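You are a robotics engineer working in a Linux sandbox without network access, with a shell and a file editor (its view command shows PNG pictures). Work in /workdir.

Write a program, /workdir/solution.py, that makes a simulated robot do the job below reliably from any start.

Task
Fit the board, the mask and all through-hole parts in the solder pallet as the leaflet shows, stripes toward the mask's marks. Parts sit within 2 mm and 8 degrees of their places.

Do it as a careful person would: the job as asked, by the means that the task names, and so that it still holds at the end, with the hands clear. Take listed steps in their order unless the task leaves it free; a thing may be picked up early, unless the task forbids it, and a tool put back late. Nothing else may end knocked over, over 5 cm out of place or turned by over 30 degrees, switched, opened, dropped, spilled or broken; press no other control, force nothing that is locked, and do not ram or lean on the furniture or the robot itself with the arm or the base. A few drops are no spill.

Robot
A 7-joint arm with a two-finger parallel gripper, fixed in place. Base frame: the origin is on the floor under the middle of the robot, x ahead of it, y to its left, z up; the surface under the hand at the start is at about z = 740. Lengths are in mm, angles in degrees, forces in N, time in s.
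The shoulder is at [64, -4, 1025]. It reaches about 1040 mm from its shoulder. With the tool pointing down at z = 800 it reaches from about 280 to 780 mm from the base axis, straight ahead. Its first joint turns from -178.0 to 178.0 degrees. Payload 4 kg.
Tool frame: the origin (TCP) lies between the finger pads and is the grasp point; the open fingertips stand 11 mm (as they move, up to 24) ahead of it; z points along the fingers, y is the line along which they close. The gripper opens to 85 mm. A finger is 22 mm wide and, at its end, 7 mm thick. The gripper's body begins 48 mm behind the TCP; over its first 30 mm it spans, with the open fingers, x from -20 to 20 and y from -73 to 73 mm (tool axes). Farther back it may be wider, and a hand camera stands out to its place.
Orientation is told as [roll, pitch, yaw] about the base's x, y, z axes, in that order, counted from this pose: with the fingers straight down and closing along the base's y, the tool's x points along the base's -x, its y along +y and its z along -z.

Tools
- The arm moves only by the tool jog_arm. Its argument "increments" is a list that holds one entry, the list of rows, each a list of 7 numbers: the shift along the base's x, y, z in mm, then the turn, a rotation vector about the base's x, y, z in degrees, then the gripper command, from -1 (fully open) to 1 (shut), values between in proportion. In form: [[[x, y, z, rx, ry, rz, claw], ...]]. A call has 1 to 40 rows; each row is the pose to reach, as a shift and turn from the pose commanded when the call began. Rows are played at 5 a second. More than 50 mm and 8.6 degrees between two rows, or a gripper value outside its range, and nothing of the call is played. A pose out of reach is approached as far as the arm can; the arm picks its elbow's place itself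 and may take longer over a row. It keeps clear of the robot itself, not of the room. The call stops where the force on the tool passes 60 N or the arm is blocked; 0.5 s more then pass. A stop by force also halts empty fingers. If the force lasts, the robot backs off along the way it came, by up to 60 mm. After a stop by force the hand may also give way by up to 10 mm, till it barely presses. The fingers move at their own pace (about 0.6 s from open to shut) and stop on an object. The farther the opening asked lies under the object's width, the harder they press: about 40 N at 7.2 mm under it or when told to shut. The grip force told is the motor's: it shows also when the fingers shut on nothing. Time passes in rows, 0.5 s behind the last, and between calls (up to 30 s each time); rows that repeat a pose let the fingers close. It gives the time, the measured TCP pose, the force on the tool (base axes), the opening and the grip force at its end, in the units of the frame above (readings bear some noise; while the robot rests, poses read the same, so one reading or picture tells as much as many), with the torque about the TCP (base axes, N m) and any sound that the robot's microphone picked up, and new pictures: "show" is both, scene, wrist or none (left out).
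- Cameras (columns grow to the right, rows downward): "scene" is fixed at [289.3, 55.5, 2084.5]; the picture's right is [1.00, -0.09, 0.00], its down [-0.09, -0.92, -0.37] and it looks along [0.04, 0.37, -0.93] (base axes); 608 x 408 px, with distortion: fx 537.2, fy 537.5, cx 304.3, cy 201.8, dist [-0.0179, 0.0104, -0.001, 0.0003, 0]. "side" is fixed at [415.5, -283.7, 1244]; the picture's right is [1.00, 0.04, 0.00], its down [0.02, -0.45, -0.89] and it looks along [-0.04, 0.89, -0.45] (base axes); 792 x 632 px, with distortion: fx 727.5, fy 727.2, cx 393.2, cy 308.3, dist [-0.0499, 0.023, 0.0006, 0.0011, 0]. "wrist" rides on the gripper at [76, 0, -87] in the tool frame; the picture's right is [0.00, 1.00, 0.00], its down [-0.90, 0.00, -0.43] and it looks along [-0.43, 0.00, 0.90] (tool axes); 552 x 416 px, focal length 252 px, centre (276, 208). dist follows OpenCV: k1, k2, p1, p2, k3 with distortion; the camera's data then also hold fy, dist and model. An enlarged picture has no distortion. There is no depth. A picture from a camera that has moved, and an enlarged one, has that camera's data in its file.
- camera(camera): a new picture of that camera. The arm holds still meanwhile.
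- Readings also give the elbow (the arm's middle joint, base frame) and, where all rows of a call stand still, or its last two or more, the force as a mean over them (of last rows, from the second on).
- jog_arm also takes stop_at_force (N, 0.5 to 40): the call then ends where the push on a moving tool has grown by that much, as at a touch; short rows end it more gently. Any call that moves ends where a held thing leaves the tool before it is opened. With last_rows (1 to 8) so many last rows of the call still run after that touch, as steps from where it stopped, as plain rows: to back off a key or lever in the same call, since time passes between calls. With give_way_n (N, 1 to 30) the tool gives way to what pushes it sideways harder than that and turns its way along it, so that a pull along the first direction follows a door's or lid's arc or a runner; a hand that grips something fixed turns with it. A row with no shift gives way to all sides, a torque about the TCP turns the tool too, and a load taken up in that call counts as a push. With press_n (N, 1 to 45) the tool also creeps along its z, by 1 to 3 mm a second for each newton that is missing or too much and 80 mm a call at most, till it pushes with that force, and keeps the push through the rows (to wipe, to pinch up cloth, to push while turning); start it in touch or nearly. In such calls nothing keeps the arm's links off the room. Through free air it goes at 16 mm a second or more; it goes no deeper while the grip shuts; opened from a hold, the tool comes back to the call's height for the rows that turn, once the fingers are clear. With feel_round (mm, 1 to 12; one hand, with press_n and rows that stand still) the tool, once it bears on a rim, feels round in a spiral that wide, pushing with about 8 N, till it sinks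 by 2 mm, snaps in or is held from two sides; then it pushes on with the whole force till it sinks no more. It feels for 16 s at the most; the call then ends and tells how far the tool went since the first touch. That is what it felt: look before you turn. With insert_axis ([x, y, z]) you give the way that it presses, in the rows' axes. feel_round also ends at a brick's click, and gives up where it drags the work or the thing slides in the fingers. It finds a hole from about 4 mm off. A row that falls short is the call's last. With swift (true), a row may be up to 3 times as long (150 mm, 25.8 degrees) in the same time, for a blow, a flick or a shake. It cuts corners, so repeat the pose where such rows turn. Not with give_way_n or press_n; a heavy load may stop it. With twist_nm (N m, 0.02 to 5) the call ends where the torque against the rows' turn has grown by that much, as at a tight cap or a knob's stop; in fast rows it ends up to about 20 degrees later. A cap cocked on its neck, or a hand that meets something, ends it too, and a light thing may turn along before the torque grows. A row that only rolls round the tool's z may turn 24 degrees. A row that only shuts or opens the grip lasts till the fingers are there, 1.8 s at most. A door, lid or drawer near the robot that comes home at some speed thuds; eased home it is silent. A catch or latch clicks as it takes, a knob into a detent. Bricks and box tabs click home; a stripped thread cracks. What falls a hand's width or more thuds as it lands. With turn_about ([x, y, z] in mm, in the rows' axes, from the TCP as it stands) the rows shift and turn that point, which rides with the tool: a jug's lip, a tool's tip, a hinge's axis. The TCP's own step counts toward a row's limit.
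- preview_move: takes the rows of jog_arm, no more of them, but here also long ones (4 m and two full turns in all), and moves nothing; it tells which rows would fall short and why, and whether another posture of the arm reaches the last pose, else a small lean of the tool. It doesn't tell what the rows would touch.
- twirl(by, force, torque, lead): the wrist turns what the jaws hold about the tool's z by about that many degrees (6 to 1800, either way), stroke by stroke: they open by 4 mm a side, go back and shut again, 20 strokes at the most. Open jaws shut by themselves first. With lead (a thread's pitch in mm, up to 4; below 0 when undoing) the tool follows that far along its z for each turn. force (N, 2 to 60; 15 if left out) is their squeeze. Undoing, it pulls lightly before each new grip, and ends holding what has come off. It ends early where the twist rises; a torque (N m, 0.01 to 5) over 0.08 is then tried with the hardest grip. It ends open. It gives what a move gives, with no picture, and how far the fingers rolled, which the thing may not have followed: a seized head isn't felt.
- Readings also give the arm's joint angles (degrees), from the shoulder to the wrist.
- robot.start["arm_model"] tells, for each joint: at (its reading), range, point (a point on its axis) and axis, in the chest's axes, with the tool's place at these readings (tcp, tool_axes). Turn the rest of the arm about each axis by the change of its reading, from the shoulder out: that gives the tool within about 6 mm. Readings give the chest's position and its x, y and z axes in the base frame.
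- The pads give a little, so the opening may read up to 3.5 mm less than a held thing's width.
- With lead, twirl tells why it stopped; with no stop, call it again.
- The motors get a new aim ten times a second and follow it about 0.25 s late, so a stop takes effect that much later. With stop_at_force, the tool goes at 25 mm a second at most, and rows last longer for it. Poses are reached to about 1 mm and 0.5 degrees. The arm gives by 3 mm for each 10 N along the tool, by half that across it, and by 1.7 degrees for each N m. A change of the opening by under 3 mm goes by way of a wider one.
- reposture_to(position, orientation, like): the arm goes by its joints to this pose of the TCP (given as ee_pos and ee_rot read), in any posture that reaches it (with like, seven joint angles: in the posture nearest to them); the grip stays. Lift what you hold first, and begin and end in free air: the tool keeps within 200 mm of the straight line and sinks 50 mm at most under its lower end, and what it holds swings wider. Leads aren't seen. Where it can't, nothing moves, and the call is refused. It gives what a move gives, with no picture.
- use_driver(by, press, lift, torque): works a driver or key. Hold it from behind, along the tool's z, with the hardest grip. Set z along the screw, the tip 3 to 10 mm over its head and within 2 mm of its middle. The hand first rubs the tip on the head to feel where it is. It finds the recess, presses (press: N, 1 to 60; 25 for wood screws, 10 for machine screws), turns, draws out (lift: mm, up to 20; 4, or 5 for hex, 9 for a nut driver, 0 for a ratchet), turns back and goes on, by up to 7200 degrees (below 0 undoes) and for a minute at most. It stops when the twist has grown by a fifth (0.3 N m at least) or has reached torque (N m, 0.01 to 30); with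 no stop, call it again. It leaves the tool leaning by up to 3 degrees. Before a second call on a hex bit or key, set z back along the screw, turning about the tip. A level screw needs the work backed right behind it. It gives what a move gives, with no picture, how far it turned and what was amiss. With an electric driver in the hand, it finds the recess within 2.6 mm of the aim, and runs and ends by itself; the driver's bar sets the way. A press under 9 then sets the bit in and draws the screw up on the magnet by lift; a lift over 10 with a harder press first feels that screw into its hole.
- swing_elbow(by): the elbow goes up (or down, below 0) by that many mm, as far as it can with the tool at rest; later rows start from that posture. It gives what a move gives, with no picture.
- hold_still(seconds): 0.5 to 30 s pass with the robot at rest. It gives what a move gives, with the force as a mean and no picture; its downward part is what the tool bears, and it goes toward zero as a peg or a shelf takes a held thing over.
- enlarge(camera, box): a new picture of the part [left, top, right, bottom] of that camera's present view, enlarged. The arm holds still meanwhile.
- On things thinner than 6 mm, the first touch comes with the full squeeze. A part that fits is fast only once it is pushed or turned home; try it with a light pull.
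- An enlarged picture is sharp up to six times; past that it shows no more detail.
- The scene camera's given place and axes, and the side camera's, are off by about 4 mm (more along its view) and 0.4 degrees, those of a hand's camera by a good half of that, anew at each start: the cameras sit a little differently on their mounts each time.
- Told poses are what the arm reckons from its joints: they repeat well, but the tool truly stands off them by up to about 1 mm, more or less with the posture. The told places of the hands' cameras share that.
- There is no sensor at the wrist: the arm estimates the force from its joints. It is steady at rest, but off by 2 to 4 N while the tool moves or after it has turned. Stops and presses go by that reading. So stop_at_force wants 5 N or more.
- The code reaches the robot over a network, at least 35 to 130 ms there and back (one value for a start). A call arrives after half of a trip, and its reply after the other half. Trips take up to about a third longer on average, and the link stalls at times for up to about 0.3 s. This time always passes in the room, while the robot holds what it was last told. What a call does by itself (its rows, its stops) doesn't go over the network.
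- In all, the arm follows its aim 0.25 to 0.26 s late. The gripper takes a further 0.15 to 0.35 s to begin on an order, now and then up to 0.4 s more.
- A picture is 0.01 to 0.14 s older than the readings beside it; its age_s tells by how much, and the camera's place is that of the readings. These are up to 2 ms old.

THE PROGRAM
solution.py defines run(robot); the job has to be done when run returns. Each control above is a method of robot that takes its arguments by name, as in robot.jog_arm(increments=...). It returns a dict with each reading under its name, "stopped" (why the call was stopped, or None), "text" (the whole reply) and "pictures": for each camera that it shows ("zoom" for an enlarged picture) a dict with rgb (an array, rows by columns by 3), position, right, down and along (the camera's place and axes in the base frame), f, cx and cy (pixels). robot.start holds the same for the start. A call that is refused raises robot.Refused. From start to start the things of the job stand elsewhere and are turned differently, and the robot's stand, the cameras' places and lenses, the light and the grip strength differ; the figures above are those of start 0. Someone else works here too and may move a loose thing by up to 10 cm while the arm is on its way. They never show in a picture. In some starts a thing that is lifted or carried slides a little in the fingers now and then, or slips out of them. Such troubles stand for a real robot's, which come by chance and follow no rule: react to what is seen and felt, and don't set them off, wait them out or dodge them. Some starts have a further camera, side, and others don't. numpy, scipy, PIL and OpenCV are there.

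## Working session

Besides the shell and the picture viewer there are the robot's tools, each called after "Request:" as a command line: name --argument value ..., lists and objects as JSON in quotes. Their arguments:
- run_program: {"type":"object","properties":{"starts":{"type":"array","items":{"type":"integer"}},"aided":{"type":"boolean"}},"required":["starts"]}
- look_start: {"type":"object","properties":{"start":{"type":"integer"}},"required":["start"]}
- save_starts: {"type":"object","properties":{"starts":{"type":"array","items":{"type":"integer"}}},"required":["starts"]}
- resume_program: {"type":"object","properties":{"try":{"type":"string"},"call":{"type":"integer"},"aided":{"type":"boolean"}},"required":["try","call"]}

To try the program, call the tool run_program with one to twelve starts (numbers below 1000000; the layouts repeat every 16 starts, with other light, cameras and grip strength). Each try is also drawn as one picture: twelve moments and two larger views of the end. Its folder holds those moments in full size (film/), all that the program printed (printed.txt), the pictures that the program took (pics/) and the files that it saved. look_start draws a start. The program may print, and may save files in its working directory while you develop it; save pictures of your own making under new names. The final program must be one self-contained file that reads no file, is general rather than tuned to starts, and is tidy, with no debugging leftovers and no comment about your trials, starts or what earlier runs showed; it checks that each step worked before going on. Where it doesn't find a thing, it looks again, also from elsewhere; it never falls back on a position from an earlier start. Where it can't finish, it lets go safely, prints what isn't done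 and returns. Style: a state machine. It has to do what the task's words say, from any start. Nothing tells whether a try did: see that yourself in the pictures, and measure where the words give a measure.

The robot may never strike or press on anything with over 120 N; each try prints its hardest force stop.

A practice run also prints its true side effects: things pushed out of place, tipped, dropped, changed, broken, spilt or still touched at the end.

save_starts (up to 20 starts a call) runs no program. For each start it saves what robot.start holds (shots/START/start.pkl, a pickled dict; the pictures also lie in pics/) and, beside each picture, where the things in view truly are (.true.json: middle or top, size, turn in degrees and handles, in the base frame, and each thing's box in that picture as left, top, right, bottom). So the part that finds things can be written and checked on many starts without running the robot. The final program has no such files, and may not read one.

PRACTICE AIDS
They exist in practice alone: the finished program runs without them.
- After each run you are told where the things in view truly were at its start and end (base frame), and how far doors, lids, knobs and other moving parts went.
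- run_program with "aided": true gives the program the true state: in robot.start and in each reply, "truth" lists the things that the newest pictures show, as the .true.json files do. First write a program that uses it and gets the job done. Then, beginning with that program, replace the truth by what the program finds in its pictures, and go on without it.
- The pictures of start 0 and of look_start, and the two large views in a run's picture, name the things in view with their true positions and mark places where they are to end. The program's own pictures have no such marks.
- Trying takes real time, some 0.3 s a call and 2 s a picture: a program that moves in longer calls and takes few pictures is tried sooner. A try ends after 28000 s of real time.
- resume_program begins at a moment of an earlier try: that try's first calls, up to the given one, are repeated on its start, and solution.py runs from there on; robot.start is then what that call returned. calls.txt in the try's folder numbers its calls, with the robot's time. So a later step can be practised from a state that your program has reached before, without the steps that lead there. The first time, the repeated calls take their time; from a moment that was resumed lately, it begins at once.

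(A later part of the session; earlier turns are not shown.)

Request:
run_program --starts '[40001,40104,40207,40296,40411,40508,40613,40706,40810,40912,41022,41135]' --aided true

```text
start 40001: the program ran to its end; ended at 566 s after 366 calls; force stops 0; side effects: none; picture: runs/030_start40001/film.png
truly, at the start (base frame, mm): black solder pallet middle [357.0, 650.0, 751.0], turned -50.0 degrees; green power board middle [33.0, 735.0, 754.0], turned -43.0 degrees; beige placing mask middle [167.0, 874.0, 754.0], turned -40.0 degrees; blue transformer middle [572.0, 454.0, 762.0], turned -69.0 degrees; large black capacitor middle [521.0, 435.0, 765.0], turned -69.0 degrees; large black capacitor middle [541.0, 384.0, 765.0], turned -69.0 degrees; large black capacitor middle [560.0, 334.0, 765.0], turned -69.0 degrees; purple capacitor middle [615.0, 342.0, 761.0], turned -69.0 degrees; purple capacitor middle [630.0, 303.0, 761.0], turned -69.0 degrees; upright ring choke middle [596.0, 391.0, 764.0], turned -69.0 degrees; yellow film capacitor middle [579.0, 285.0, 758.0], turned -69.0 degrees; yellow film capacitor middle [540.0, 270.0, 758.0], turned -69.0 degrees; black power relay middle [482.0, 420.0, 758.0], turned -69.0 degrees; black power relay middle [501.0, 369.0, 758.0], turned -69.0 degrees; black power relay middle [521.0, 319.0, 758.0], turned -69.0 degrees; grey screw terminal middle [445.0, 405.0, 757.0], turned -69.0 degrees
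truly, at the end (base frame, mm): black solder pallet middle [358.0, 649.0, 751.0], turned -50.0 degrees; green power board middle [358.0, 649.0, 764.0], turned -50.0 degrees; beige placing mask middle [358.0, 650.0, 766.0], turned -50.0 degrees; blue transformer middle [344.0, 740.0, 765.0], turned -50.0 degrees; large black capacitor middle [380.0, 698.0, 768.0], turned -50.0 degrees; large black capacitor middle [410.0, 663.0, 768.0], turned -50.0 degrees; large black capacitor middle [439.0, 627.0, 768.0], turned -50.0 degrees; purple capacitor middle [399.0, 614.0, 764.0], turned -50.0 degrees; purple capacitor middle [421.0, 588.0, 764.0], turned -50.0 degrees; upright ring choke middle [312.0, 715.0, 767.0], turned -50.0 degrees; yellow film capacitor middle [285.0, 697.0, 761.0], turned -49.0 degrees; yellow film capacitor middle [312.0, 666.0, 761.0], turned -49.0 degrees; black power relay middle [339.0, 634.0, 761.0], turned -49.0 degrees; black power relay middle [393.0, 570.0, 761.0], turned -50.0 degrees; black power relay middle [366.0, 602.0, 761.0], turned -50.0 degrees; grey screw terminal middle [286.0, 644.0, 760.0], turned -49.0 degrees
All is fitted.
0 loc MOVE ok
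1 loc MOVE ok
calls 366 t 565.7 real 758 cpu 33

start 40104: the program ran to its end; ended at 554 s after 363 calls; force stops 0; side effects: none; picture: runs/030_start40104/film.png
truly, at the start (base frame, mm): black solder pallet middle [330.0, 612.0, 751.0], turned -39.0 degrees; green power board middle [38.0, 727.0, 754.0], turned -45.0 degrees; beige placing mask middle [154.0, 868.0, 754.0], turned -42.0 degrees; blue transformer middle [567.0, 517.0, 762.0], turned -49.0 degrees; large black capacitor middle [526.0, 482.0, 765.0], turned -49.0 degrees; large black capacitor middle [561.0, 441.0, 765.0], turned -49.0 degrees; large black capacitor middle [596.0, 400.0, 765.0], turned -49.0 degrees; purple capacitor middle [645.0, 426.0, 761.0], turned -49.0 degrees; purple capacitor middle [672.0, 394.0, 761.0], turned -49.0 degrees; upright ring choke middle [611.0, 465.0, 764.0], turned -49.0 degrees; yellow film capacitor middle [630.0, 360.0, 758.0], turned -49.0 degrees; yellow film capacitor middle [598.0, 333.0, 758.0], turned -49.0 degrees; black power relay middle [494.0, 454.0, 758.0], turned -49.0 degrees; black power relay middle [529.0, 413.0, 758.0], turned -49.0 degrees; black power relay middle [564.0, 372.0, 758.0], turned -49.0 degrees; grey screw terminal middle [464.0, 428.0, 757.0], turned -49.0 degrees
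truly, at the end (base frame, mm): black solder pallet middle [330.0, 612.0, 751.0], turned -39.0 degrees; green power board middle [330.0, 612.0, 764.0], turned -39.0 degrees; beige placing mask middle [330.0, 612.0, 766.0], turned -39.0 degrees; blue transformer middle [300.0, 699.0, 765.0], turned -39.0 degrees; large black capacitor middle [344.0, 663.0, 768.0], turned -39.0 degrees; large black capacitor middle [379.0, 633.0, 768.0], turned -39.0 degrees; large black capacitor middle [415.0, 604.0, 768.0], turned -39.0 degrees; purple capacitor middle [377.0, 584.0, 764.0], turned -39.0 degrees; purple capacitor middle [403.0, 562.0, 764.0], turned -39.0 degrees; upright ring choke middle [274.0, 669.0, 767.0], turned -39.0 degrees; yellow film capacitor middle [249.0, 646.0, 761.0], turned -40.0 degrees; yellow film capacitor middle [282.0, 619.0, 761.0], turned -39.0 degrees; black power relay middle [314.0, 593.0, 761.0], turned -40.0 degrees; black power relay middle [379.0, 539.0, 761.0], turned -39.0 degrees; black power relay middle [346.0, 566.0, 761.0], turned -40.0 degrees; grey screw terminal middle [260.0, 592.0, 760.0], turned -39.0 degrees
All is fitted.
0 loc MOVE ok
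1 loc MOVE ok
calls 363 t 554.5 real 786 cpu 36

start 40207: the program ran to its end; ended at 908 s after 477 calls; force stops 0; side effects: none; picture: runs/030_start40207/film.png
truly, at the start (base frame, mm): black solder pallet middle [340.0, 634.0, 751.0], turned -36.0 degrees; green power board middle [20.0, 752.0, 754.0], turned -40.0 degrees; beige placing mask middle [173.0, 862.0, 754.0], turned -43.0 degrees; blue transformer middle [469.0, 435.0, 762.0], turned -29.0 degrees; large black capacitor middle [443.0, 387.0, 765.0], turned -29.0 degrees; large black capacitor middle [490.0, 361.0, 765.0], turned -29.0 degrees; large black capacitor middle [537.0, 335.0, 765.0], turned -29.0 degrees; purple capacitor middle [574.0, 376.0, 761.0], turned -29.0 degrees; purple capacitor middle [610.0, 355.0, 761.0], turned -29.0 degrees; upright ring choke middle [528.0, 401.0, 764.0], turned -29.0 degrees; yellow film capacitor middle [582.0, 309.0, 758.0], turned -29.0 degrees; yellow film capacitor middle [562.0, 273.0, 758.0], turned -29.0 degrees; black power relay middle [422.0, 351.0, 758.0], turned -29.0 degrees; black power relay middle [469.0, 324.0, 758.0], turned -29.0 degrees; black power relay middle [516.0, 298.0, 758.0], turned -29.0 degrees; grey screw terminal middle [402.0, 316.0, 757.0], turned -29.0 degrees
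truly, at the end (base frame, mm): black solder pallet middle [340.0, 633.0, 751.0], turned -36.0 degrees; green power board middle [340.0, 633.0, 764.0], turned -36.0 degrees; beige placing mask middle [340.0, 633.0, 766.0], turned -36.0 degrees; blue transformer middle [305.0, 718.0, 765.0], turned -36.0 degrees; large black capacitor middle [351.0, 685.0, 768.0], turned -36.0 degrees; large black capacitor middle [388.0, 658.0, 768.0], turned -36.0 degrees; large black capacitor middle [425.0, 631.0, 768.0], turned -35.0 degrees; purple capacitor middle [388.0, 608.0, 764.0], turned -36.0 degrees; purple capacitor middle [416.0, 588.0, 764.0], turned -36.0 degrees; upright ring choke middle [280.0, 687.0, 767.0], turned -36.0 degrees; yellow film capacitor middle [257.0, 663.0, 761.0], turned -36.0 degrees; yellow film capacitor middle [291.0, 638.0, 761.0], turned -36.0 degrees; black power relay middle [325.0, 613.0, 761.0], turned -36.0 degrees; black power relay middle [393.0, 564.0, 761.0], turned -36.0 degrees; black power relay middle [360.0, 588.0, 761.0], turned -36.0 degrees; grey screw terminal middle [271.0, 611.0, 760.0], turned -36.0 degrees
All is fitted.
0 loc MOVE coax carry align inser ok
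1 loc MOVE ok
3 MOVE coax carry align inser coax ok
8 DROP locat searc asses MOVE relea loc MOVE relea loc MOVE ok
9 MOVE coax carry align inser ok
calls 477 t 908.2 real 1267 cpu 177

start 40296: the program ran to its end; ended at 549 s after 360 calls; force stops 0; side effects: none; picture: runs/030_start40296/film.png
truly, at the start (base frame, mm): black solder pallet middle [330.0, 612.0, 751.0], turned -39.0 degrees; green power board middle [38.0, 727.0, 754.0], turned -45.0 degrees; beige placing mask middle [154.0, 868.0, 754.0], turned -42.0 degrees; blue transformer middle [567.0, 517.0, 762.0], turned -49.0 degrees; large black capacitor middle [526.0, 482.0, 765.0], turned -49.0 degrees; large black capacitor middle [561.0, 441.0, 765.0], turned -49.0 degrees; large black capacitor middle [596.0, 400.0, 765.0], turned -49.0 degrees; purple capacitor middle [645.0, 426.0, 761.0], turned -49.0 degrees; purple capacitor middle [672.0, 394.0, 761.0], turned -49.0 degrees; upright ring choke middle [611.0, 465.0, 764.0], turned -49.0 degrees; yellow film capacitor middle [630.0, 360.0, 758.0], turned -49.0 degrees; yellow film capacitor middle [598.0, 333.0, 758.0], turned -49.0 degrees; black power relay middle [494.0, 454.0, 758.0], turned -49.0 degrees; black power relay middle [529.0, 413.0, 758.0], turned -49.0 degrees; black power relay middle [564.0, 372.0, 758.0], turned -49.0 degrees; grey screw terminal middle [464.0, 428.0, 757.0], turned -49.0 degrees
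truly, at the end (base frame, mm): black solder pallet middle [330.0, 611.0, 751.0], turned -40.0 degrees; green power board middle [330.0, 612.0, 764.0], turned -40.0 degrees; beige placing mask middle [330.0, 612.0, 766.0], turned -40.0 degrees; blue transformer middle [301.0, 698.0, 765.0], turned -39.0 degrees; large black capacitor middle [344.0, 663.0, 768.0], turned -40.0 degrees; large black capacitor middle [379.0, 634.0, 768.0], turned -39.0 degrees; large black capacitor middle [415.0, 604.0, 768.0], turned -39.0 degrees; purple capacitor middle [377.0, 584.0, 764.0], turned -39.0 degrees; purple capacitor middle [403.0, 562.0, 764.0], turned -39.0 degrees; upright ring choke middle [274.0, 669.0, 767.0], turned -39.0 degrees; yellow film capacitor middle [249.0, 646.0, 761.0], turned -40.0 degrees; yellow film capacitor middle [282.0, 620.0, 761.0], turned -40.0 degrees; black power relay middle [314.0, 593.0, 761.0], turned -40.0 degrees; black power relay middle [379.0, 539.0, 761.0], turned -40.0 degrees; black power relay middle [347.0, 566.0, 761.0], turned -40.0 degrees; grey screw terminal middle [260.0, 593.0, 760.0], turned -39.0 degrees
All is fitted.
0 loc MOVE ok
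1 loc MOVE ok
calls 360 t 549.2 real 740 cpu 36

start 40411: the program ran to its end; ended at 590 s after 369 calls; force stops 0; side effects: none; picture: runs/030_start40411/film.png
truly, at the start (base frame, mm): black solder pallet middle [312.0, 605.0, 751.0], turned -56.0 degrees; green power board middle [1.0, 748.0, 754.0], turned -43.0 degrees; beige placing mask middle [151.0, 868.0, 754.0], turned -43.0 degrees; blue transformer middle [511.0, 470.0, 762.0], turned -51.0 degrees; large black capacitor middle [470.0, 436.0, 765.0], turned -51.0 degrees; large black capacitor middle [504.0, 394.0, 765.0], turned -51.0 degrees; large black capacitor middle [538.0, 353.0, 765.0], turned -51.0 degrees; purple capacitor middle [587.0, 377.0, 761.0], turned -51.0 degrees; purple capacitor middle [614.0, 345.0, 761.0], turned -51.0 degrees; upright ring choke middle [555.0, 418.0, 764.0], turned -51.0 degrees; yellow film capacitor middle [571.0, 312.0, 758.0], turned -51.0 degrees; yellow film capacitor middle [539.0, 286.0, 758.0], turned -51.0 degrees; black power relay middle [437.0, 410.0, 758.0], turned -51.0 degrees; black power relay middle [471.0, 368.0, 758.0], turned -51.0 degrees; black power relay middle [506.0, 326.0, 758.0], turned -51.0 degrees; grey screw terminal middle [406.0, 384.0, 757.0], turned -51.0 degrees
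truly, at the end (base frame, mm): black solder pallet middle [312.0, 605.0, 751.0], turned -56.0 degrees; green power board middle [312.0, 605.0, 764.0], turned -56.0 degrees; beige placing mask middle [312.0, 604.0, 766.0], turned -56.0 degrees; blue transformer middle [308.0, 696.0, 765.0], turned -56.0 degrees; large black capacitor middle [339.0, 650.0, 768.0], turned -56.0 degrees; large black capacitor middle [365.0, 612.0, 768.0], turned -56.0 degrees; large black capacitor middle [391.0, 574.0, 768.0], turned -55.0 degrees; purple capacitor middle [349.0, 564.0, 764.0], turned -55.0 degrees; purple capacitor middle [368.0, 536.0, 764.0], turned -55.0 degrees; upright ring choke middle [273.0, 675.0, 767.0], turned -56.0 degrees; yellow film capacitor middle [243.0, 659.0, 761.0], turned -56.0 degrees; yellow film capacitor middle [267.0, 625.0, 761.0], turned -56.0 degrees; black power relay middle [291.0, 590.0, 761.0], turned -56.0 degrees; black power relay middle [339.0, 522.0, 761.0], turned -56.0 degrees; black power relay middle [315.0, 555.0, 761.0], turned -56.0 degrees; grey screw terminal middle [239.0, 605.0, 760.0], turned -56.0 degrees
All is fitted.
0 loc MOVE ok
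1 loc MOVE ok
8 MOVE coax ok
calls 369 t 590.2 real 850 cpu 38

start 40508: the program ran to its end; ended at 584 s after 363 calls; force stops 0; side effects: none; picture: runs/030_start40508/film.png
truly, at the start (base frame, mm): black solder pallet middle [312.0, 618.0, 751.0], turned -52.0 degrees; green power board middle [29.0, 734.0, 754.0], turned -45.0 degrees; beige placing mask middle [163.0, 854.0, 754.0], turned -44.0 degrees; blue transformer middle [486.0, 472.0, 762.0], turned -50.0 degrees; large black capacitor middle [445.0, 437.0, 765.0], turned -50.0 degrees; large black capacitor middle [480.0, 396.0, 765.0], turned -50.0 degrees; large black capacitor middle [515.0, 355.0, 765.0], turned -50.0 degrees; purple capacitor middle [564.0, 381.0, 761.0], turned -50.0 degrees; purple capacitor middle [591.0, 349.0, 761.0], turned -50.0 degrees; upright ring choke middle [530.0, 420.0, 764.0], turned -50.0 degrees; yellow film capacitor middle [548.0, 315.0, 758.0], turned -50.0 degrees; yellow film capacitor middle [516.0, 288.0, 758.0], turned -50.0 degrees; black power relay middle [413.0, 410.0, 758.0], turned -50.0 degrees; black power relay middle [448.0, 369.0, 758.0], turned -50.0 degrees; black power relay middle [483.0, 328.0, 758.0], turned -50.0 degrees; grey screw terminal middle [382.0, 384.0, 757.0], turned -50.0 degrees
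truly, at the end (base frame, mm): black solder pallet middle [312.0, 618.0, 751.0], turned -52.0 degrees; green power board middle [312.0, 618.0, 764.0], turned -52.0 degrees; beige placing mask middle [312.0, 618.0, 766.0], turned -52.0 degrees; blue transformer middle [302.0, 710.0, 765.0], turned -52.0 degrees; large black capacitor middle [337.0, 665.0, 768.0], turned -52.0 degrees; large black capacitor middle [365.0, 629.0, 768.0], turned -51.0 degrees; large black capacitor middle [393.0, 593.0, 768.0], turned -52.0 degrees; purple capacitor middle [351.0, 581.0, 764.0], turned -52.0 degrees; purple capacitor middle [372.0, 554.0, 764.0], turned -52.0 degrees; upright ring choke middle [269.0, 687.0, 767.0], turned -52.0 degrees; yellow film capacitor middle [241.0, 670.0, 761.0], turned -52.0 degrees; yellow film capacitor middle [266.0, 637.0, 761.0], turned -52.0 degrees; black power relay middle [292.0, 603.0, 761.0], turned -52.0 degrees; black power relay middle [344.0, 537.0, 761.0], turned -52.0 degrees; black power relay middle [318.0, 570.0, 761.0], turned -52.0 degrees; grey screw terminal middle [240.0, 616.0, 760.0], turned -52.0 degrees
All is fitted.
0 loc MOVE ok
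1 loc MOVE ok
calls 363 t 583.6 real 770 cpu 39

start 40613: the program ran to its end; ended at 1304 s after 580 calls; force stops 0; side effects: none; picture: runs/030_start40613/film.png
truly, at the start (base frame, mm): black solder pallet middle [306.0, 584.0, 751.0], turned -45.0 degrees; green power board middle [42.0, 719.0, 754.0], turned -52.0 degrees; beige placing mask middle [160.0, 871.0, 754.0], turned -45.0 degrees; blue transformer middle [545.0, 499.0, 762.0], turned -24.0 degrees; large black capacitor middle [523.0, 449.0, 765.0], turned -24.0 degrees; large black capacitor middle [572.0, 427.0, 765.0], turned -24.0 degrees; large black capacitor middle [622.0, 405.0, 765.0], turned -24.0 degrees; purple capacitor middle [655.0, 449.0, 761.0], turned -24.0 degrees; purple capacitor middle [693.0, 432.0, 761.0], turned -24.0 degrees; upright ring choke middle [607.0, 471.0, 764.0], turned -24.0 degrees; yellow film capacitor middle [669.0, 384.0, 758.0], turned -24.0 degrees; yellow film capacitor middle [652.0, 345.0, 758.0], turned -24.0 degrees; black power relay middle [506.0, 411.0, 758.0], turned -24.0 degrees; black power relay middle [555.0, 389.0, 758.0], turned -24.0 degrees; black power relay middle [604.0, 367.0, 758.0], turned -24.0 degrees; grey screw terminal middle [489.0, 375.0, 757.0], turned -24.0 degrees
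truly, at the end (base frame, mm): black solder pallet middle [306.0, 584.0, 751.0], turned -45.0 degrees; green power board middle [306.0, 584.0, 764.0], turned -45.0 degrees; beige placing mask middle [306.0, 584.0, 766.0], turned -45.0 degrees; blue transformer middle [285.0, 673.0, 765.0], turned -45.0 degrees; large black capacitor middle [325.0, 634.0, 768.0], turned -45.0 degrees; large black capacitor middle [357.0, 601.0, 768.0], turned -45.0 degrees; large black capacitor middle [390.0, 569.0, 768.0], turned -45.0 degrees; purple capacitor middle [350.0, 551.0, 764.0], turned -44.0 degrees; purple capacitor middle [374.0, 528.0, 764.0], turned -45.0 degrees; upright ring choke middle [255.0, 646.0, 767.0], turned -45.0 degrees; yellow film capacitor middle [229.0, 626.0, 761.0], turned -45.0 degrees; yellow film capacitor middle [259.0, 596.0, 761.0], turned -45.0 degrees; black power relay middle [288.0, 566.0, 761.0], turned -45.0 degrees; black power relay middle [348.0, 507.0, 761.0], turned -45.0 degrees; black power relay middle [319.0, 537.0, 761.0], turned -45.0 degrees; grey screw terminal middle [235.0, 572.0, 760.0], turned -45.0 degrees
All is fitted.
0 loc MOVE ok
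1 loc MOVE ok
8 MOVE ok locat searc locat searc asses
calls 580 t 1303.5 real 1696 cpu 445

start 40706: the program ran to its end; ended at 618 s after 377 calls; force stops 0; side effects: none; picture: runs/030_start40706/film.png
truly, at the start (base frame, mm): black solder pallet middle [349.0, 633.0, 751.0], turned -34.0 degrees; green power board middle [38.0, 737.0, 754.0], turned -52.0 degrees; beige placing mask middle [175.0, 864.0, 754.0], turned -48.0 degrees; blue transformer middle [553.0, 512.0, 762.0], turned -49.0 degrees; large black capacitor middle [513.0, 476.0, 765.0], turned -49.0 degrees; large black capacitor middle [549.0, 436.0, 765.0], turned -49.0 degrees; large black capacitor middle [584.0, 395.0, 765.0], turned -49.0 degrees; purple capacitor middle [633.0, 422.0, 761.0], turned -49.0 degrees; purple capacitor middle [661.0, 391.0, 761.0], turned -49.0 degrees; upright ring choke middle [598.0, 461.0, 764.0], turned -49.0 degrees; yellow film capacitor middle [619.0, 356.0, 758.0], turned -49.0 degrees; yellow film capacitor middle [587.0, 329.0, 758.0], turned -49.0 degrees; black power relay middle [481.0, 449.0, 758.0], turned -49.0 degrees; black power relay middle [517.0, 408.0, 758.0], turned -49.0 degrees; black power relay middle [553.0, 368.0, 758.0], turned -49.0 degrees; grey screw terminal middle [451.0, 422.0, 757.0], turned -49.0 degrees
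truly, at the end (base frame, mm): black solder pallet middle [349.0, 633.0, 751.0], turned -34.0 degrees; green power board middle [349.0, 633.0, 764.0], turned -34.0 degrees; beige placing mask middle [349.0, 633.0, 766.0], turned -34.0 degrees; blue transformer middle [311.0, 716.0, 765.0], turned -34.0 degrees; large black capacitor middle [358.0, 685.0, 768.0], turned -34.0 degrees; large black capacitor middle [395.0, 660.0, 768.0], turned -34.0 degrees; large black capacitor middle [433.0, 634.0, 768.0], turned -34.0 degrees; purple capacitor middle [398.0, 610.0, 764.0], turned -34.0 degrees; purple capacitor middle [427.0, 590.0, 764.0], turned -34.0 degrees; upright ring choke middle [287.0, 685.0, 767.0], turned -34.0 degrees; yellow film capacitor middle [265.0, 659.0, 761.0], turned -34.0 degrees; yellow film capacitor middle [300.0, 636.0, 761.0], turned -34.0 degrees; black power relay middle [335.0, 612.0, 761.0], turned -34.0 degrees; black power relay middle [405.0, 565.0, 761.0], turned -34.0 degrees; black power relay middle [370.0, 589.0, 761.0], turned -34.0 degrees; grey screw terminal middle [281.0, 607.0, 760.0], turned -34.0 degrees
All is fitted.
0 loc MOVE ok
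1 loc MOVE ok
2 MOVE coax ok
8 MOVE ok loc
calls 377 t 618.3 real 847 cpu 71

start 40810: the program ran to its end; ended at 671 s after 408 calls; force stops 0; side effects: none; picture: runs/030_start40810/film.png
truly, at the start (base frame, mm): black solder pallet middle [295.0, 595.0, 751.0], turned -45.0 degrees; green power board middle [42.0, 719.0, 754.0], turned -48.0 degrees; beige placing mask middle [170.0, 863.0, 754.0], turned -45.0 degrees; blue transformer middle [466.0, 424.0, 762.0], turned -28.0 degrees; large black capacitor middle [440.0, 376.0, 765.0], turned -28.0 degrees; large black capacitor middle [488.0, 351.0, 765.0], turned -28.0 degrees; large black capacitor middle [536.0, 326.0, 765.0], turned -28.0 degrees; purple capacitor middle [572.0, 368.0, 761.0], turned -28.0 degrees; purple capacitor middle [609.0, 348.0, 761.0], turned -28.0 degrees; upright ring choke middle [526.0, 392.0, 764.0], turned -28.0 degrees; yellow film capacitor middle [582.0, 301.0, 758.0], turned -28.0 degrees; yellow film capacitor middle [562.0, 264.0, 758.0], turned -28.0 degrees; black power relay middle [421.0, 339.0, 758.0], turned -28.0 degrees; black power relay middle [468.0, 314.0, 758.0], turned -28.0 degrees; black power relay middle [516.0, 289.0, 758.0], turned -28.0 degrees; grey screw terminal middle [402.0, 304.0, 757.0], turned -28.0 degrees
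truly, at the end (base frame, mm): black solder pallet middle [295.0, 595.0, 751.0], turned -45.0 degrees; green power board middle [295.0, 595.0, 764.0], turned -45.0 degrees; beige placing mask middle [295.0, 595.0, 766.0], turned -45.0 degrees; blue transformer middle [274.0, 685.0, 765.0], turned -45.0 degrees; large black capacitor middle [313.0, 645.0, 768.0], turned -45.0 degrees; large black capacitor middle [346.0, 612.0, 768.0], turned -45.0 degrees; large black capacitor middle [379.0, 579.0, 768.0], turned -46.0 degrees; purple capacitor middle [339.0, 563.0, 764.0], turned -45.0 degrees; purple capacitor middle [362.0, 539.0, 764.0], turned -45.0 degrees; upright ring choke middle [244.0, 658.0, 767.0], turned -45.0 degrees; yellow film capacitor middle [218.0, 638.0, 761.0], turned -45.0 degrees; yellow film capacitor middle [248.0, 608.0, 761.0], turned -46.0 degrees; black power relay middle [277.0, 578.0, 761.0], turned -45.0 degrees; black power relay middle [336.0, 518.0, 761.0], turned -45.0 degrees; black power relay middle [307.0, 548.0, 761.0], turned -46.0 degrees; grey screw terminal middle [223.0, 584.0, 760.0], turned -45.0 degrees
All is fitted.
0 loc MOVE ok
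1 loc MOVE ok
4 DROP locat searc asses MOVE ok
calls 408 t 670.8 real 912 cpu 84

start 40912: the program ran to its end; ended at 548 s after 361 calls; force stops 0; side effects: none; picture: runs/030_start40912/film.png
truly, at the start (base frame, mm): black solder pallet middle [341.0, 608.0, 751.0], turned -47.0 degrees; green power board middle [36.0, 730.0, 754.0], turned -49.0 degrees; beige placing mask middle [178.0, 859.0, 754.0], turned -47.0 degrees; blue transformer middle [533.0, 482.0, 762.0], turned -35.0 degrees; large black capacitor middle [502.0, 438.0, 765.0], turned -35.0 degrees; large black capacitor middle [546.0, 407.0, 765.0], turned -35.0 degrees; large black capacitor middle [590.0, 376.0, 765.0], turned -35.0 degrees; purple capacitor middle [631.0, 414.0, 761.0], turned -35.0 degrees; purple capacitor middle [666.0, 390.0, 761.0], turned -35.0 degrees; upright ring choke middle [588.0, 443.0, 764.0], turned -35.0 degrees; yellow film capacitor middle [633.0, 347.0, 758.0], turned -35.0 degrees; yellow film capacitor middle [609.0, 312.0, 758.0], turned -35.0 degrees; black power relay middle [478.0, 404.0, 758.0], turned -35.0 degrees; black power relay middle [522.0, 373.0, 758.0], turned -35.0 degrees; black power relay middle [566.0, 342.0, 758.0], turned -35.0 degrees; grey screw terminal middle [455.0, 371.0, 757.0], turned -35.0 degrees
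truly, at the end (base frame, mm): black solder pallet middle [342.0, 608.0, 751.0], turned -47.0 degrees; green power board middle [342.0, 608.0, 764.0], turned -47.0 degrees; beige placing mask middle [342.0, 608.0, 766.0], turned -47.0 degrees; blue transformer middle [323.0, 698.0, 765.0], turned -47.0 degrees; large black capacitor middle [362.0, 657.0, 768.0], turned -47.0 degrees; large black capacitor middle [393.0, 624.0, 768.0], turned -46.0 degrees; large black capacitor middle [425.0, 590.0, 768.0], turned -46.0 degrees; purple capacitor middle [384.0, 574.0, 764.0], turned -46.0 degrees; purple capacitor middle [408.0, 550.0, 764.0], turned -47.0 degrees; upright ring choke middle [293.0, 672.0, 767.0], turned -46.0 degrees; yellow film capacitor middle [266.0, 652.0, 761.0], turned -47.0 degrees; yellow film capacitor middle [295.0, 622.0, 761.0], turned -47.0 degrees; black power relay middle [323.0, 591.0, 761.0], turned -47.0 degrees; black power relay middle [381.0, 530.0, 761.0], turned -47.0 degrees; black power relay middle [352.0, 560.0, 761.0], turned -47.0 degrees; grey screw terminal middle [269.0, 598.0, 760.0], turned -47.0 degrees
All is fitted.
0 loc MOVE ok
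1 loc MOVE ok
8 MOVE coax ok
calls 361 t 547.6 real 758 cpu 35

start 41022: the program ran to its end; ended at 554 s after 366 calls; force stops 0; side effects: none; picture: runs/030_start41022/film.png
truly, at the start (base frame, mm): black solder pallet middle [311.0, 583.0, 751.0], turned -44.0 degrees; green power board middle [20.0, 754.0, 754.0], turned -46.0 degrees; beige placing mask middle [180.0, 849.0, 754.0], turned -40.0 degrees; blue transformer middle [515.0, 463.0, 762.0], turned -45.0 degrees; large black capacitor middle [477.0, 425.0, 765.0], turned -45.0 degrees; large black capacitor middle [515.0, 387.0, 765.0], turned -45.0 degrees; large black capacitor middle [553.0, 349.0, 765.0], turned -45.0 degrees; purple capacitor middle [599.0, 378.0, 761.0], turned -45.0 degrees; purple capacitor middle [629.0, 348.0, 761.0], turned -45.0 degrees; upright ring choke middle [563.0, 415.0, 764.0], turned -45.0 degrees; yellow film capacitor middle [589.0, 312.0, 758.0], turned -45.0 degrees; yellow film capacitor middle [559.0, 282.0, 758.0], turned -45.0 degrees; black power relay middle [447.0, 396.0, 758.0], turned -45.0 degrees; black power relay middle [485.0, 358.0, 758.0], turned -45.0 degrees; black power relay middle [523.0, 319.0, 758.0], turned -45.0 degrees; grey screw terminal middle [418.0, 368.0, 757.0], turned -45.0 degrees
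truly, at the end (base frame, mm): black solder pallet middle [312.0, 583.0, 751.0], turned -44.0 degrees; green power board middle [312.0, 583.0, 764.0], turned -45.0 degrees; beige placing mask middle [312.0, 583.0, 766.0], turned -44.0 degrees; blue transformer middle [290.0, 672.0, 765.0], turned -45.0 degrees; large black capacitor middle [330.0, 633.0, 768.0], turned -44.0 degrees; large black capacitor middle [363.0, 600.0, 768.0], turned -44.0 degrees; large black capacitor middle [395.0, 568.0, 768.0], turned -44.0 degrees; purple capacitor middle [356.0, 551.0, 764.0], turned -44.0 degrees; purple capacitor middle [380.0, 527.0, 764.0], turned -44.0 degrees; upright ring choke middle [260.0, 645.0, 767.0], turned -44.0 degrees; yellow film capacitor middle [234.0, 624.0, 761.0], turned -45.0 degrees; yellow film capacitor middle [264.0, 595.0, 761.0], turned -44.0 degrees; black power relay middle [295.0, 565.0, 761.0], turned -45.0 degrees; black power relay middle [354.0, 507.0, 761.0], turned -45.0 degrees; black power relay middle [325.0, 535.0, 761.0], turned -45.0 degrees; grey screw terminal middle [240.0, 571.0, 760.0], turned -44.0 degrees
All is fitted.
0 loc MOVE ok
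1 loc MOVE ok
calls 366 t 554.0 real 790 cpu 35

start 41135: the program ran to its end; ended at 1051 s after 535 calls; force stops 0; side effects: none; picture: runs/030_start41135/film.png
truly, at the start (base frame, mm): black solder pallet middle [340.0, 634.0, 751.0], turned -36.0 degrees; green power board middle [20.0, 752.0, 754.0], turned -40.0 degrees; beige placing mask middle [173.0, 862.0, 754.0], turned -43.0 degrees; blue transformer middle [469.0, 435.0, 762.0], turned -29.0 degrees; large black capacitor middle [443.0, 387.0, 765.0], turned -29.0 degrees; large black capacitor middle [490.0, 361.0, 765.0], turned -29.0 degrees; large black capacitor middle [537.0, 335.0, 765.0], turned -29.0 degrees; purple capacitor middle [574.0, 376.0, 761.0], turned -29.0 degrees; purple capacitor middle [610.0, 355.0, 761.0], turned -29.0 degrees; upright ring choke middle [528.0, 401.0, 764.0], turned -29.0 degrees; yellow film capacitor middle [582.0, 309.0, 758.0], turned -29.0 degrees; yellow film capacitor middle [562.0, 273.0, 758.0], turned -29.0 degrees; black power relay middle [422.0, 351.0, 758.0], turned -29.0 degrees; black power relay middle [469.0, 324.0, 758.0], turned -29.0 degrees; black power relay middle [516.0, 298.0, 758.0], turned -29.0 degrees; grey screw terminal middle [402.0, 316.0, 757.0], turned -29.0 degrees
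truly, at the end (base frame, mm): black solder pallet middle [340.0, 634.0, 751.0], turned -36.0 degrees; green power board middle [340.0, 635.0, 764.0], turned -36.0 degrees; beige placing mask middle [340.0, 634.0, 766.0], turned -36.0 degrees; blue transformer middle [305.0, 719.0, 765.0], turned -37.0 degrees; large black capacitor middle [350.0, 686.0, 768.0], turned -36.0 degrees; large black capacitor middle [388.0, 659.0, 768.0], turned -37.0 degrees; large black capacitor middle [425.0, 632.0, 768.0], turned -36.0 degrees; purple capacitor middle [388.0, 609.0, 764.0], turned -36.0 degrees; purple capacitor middle [416.0, 589.0, 764.0], turned -36.0 degrees; upright ring choke middle [280.0, 688.0, 767.0], turned -36.0 degrees; yellow film capacitor middle [257.0, 664.0, 761.0], turned -36.0 degrees; yellow film capacitor middle [291.0, 639.0, 761.0], turned -36.0 degrees; black power relay middle [325.0, 614.0, 761.0], turned -36.0 degrees; black power relay middle [392.0, 565.0, 761.0], turned -36.0 degrees; black power relay middle [359.0, 589.0, 761.0], turned -36.0 degrees; grey screw terminal middle [270.0, 612.0, 760.0], turned -36.0 degrees
All is fitted.
0 loc MOVE ok
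1 loc MOVE ok
7 DROP locat searc asses MOVE relea loc MOVE ok
8 DROP loc DROP locat searc asses MOVE relea loc MOVE ok
calls 535 t 1051.1 real 1370 cpu 254
```

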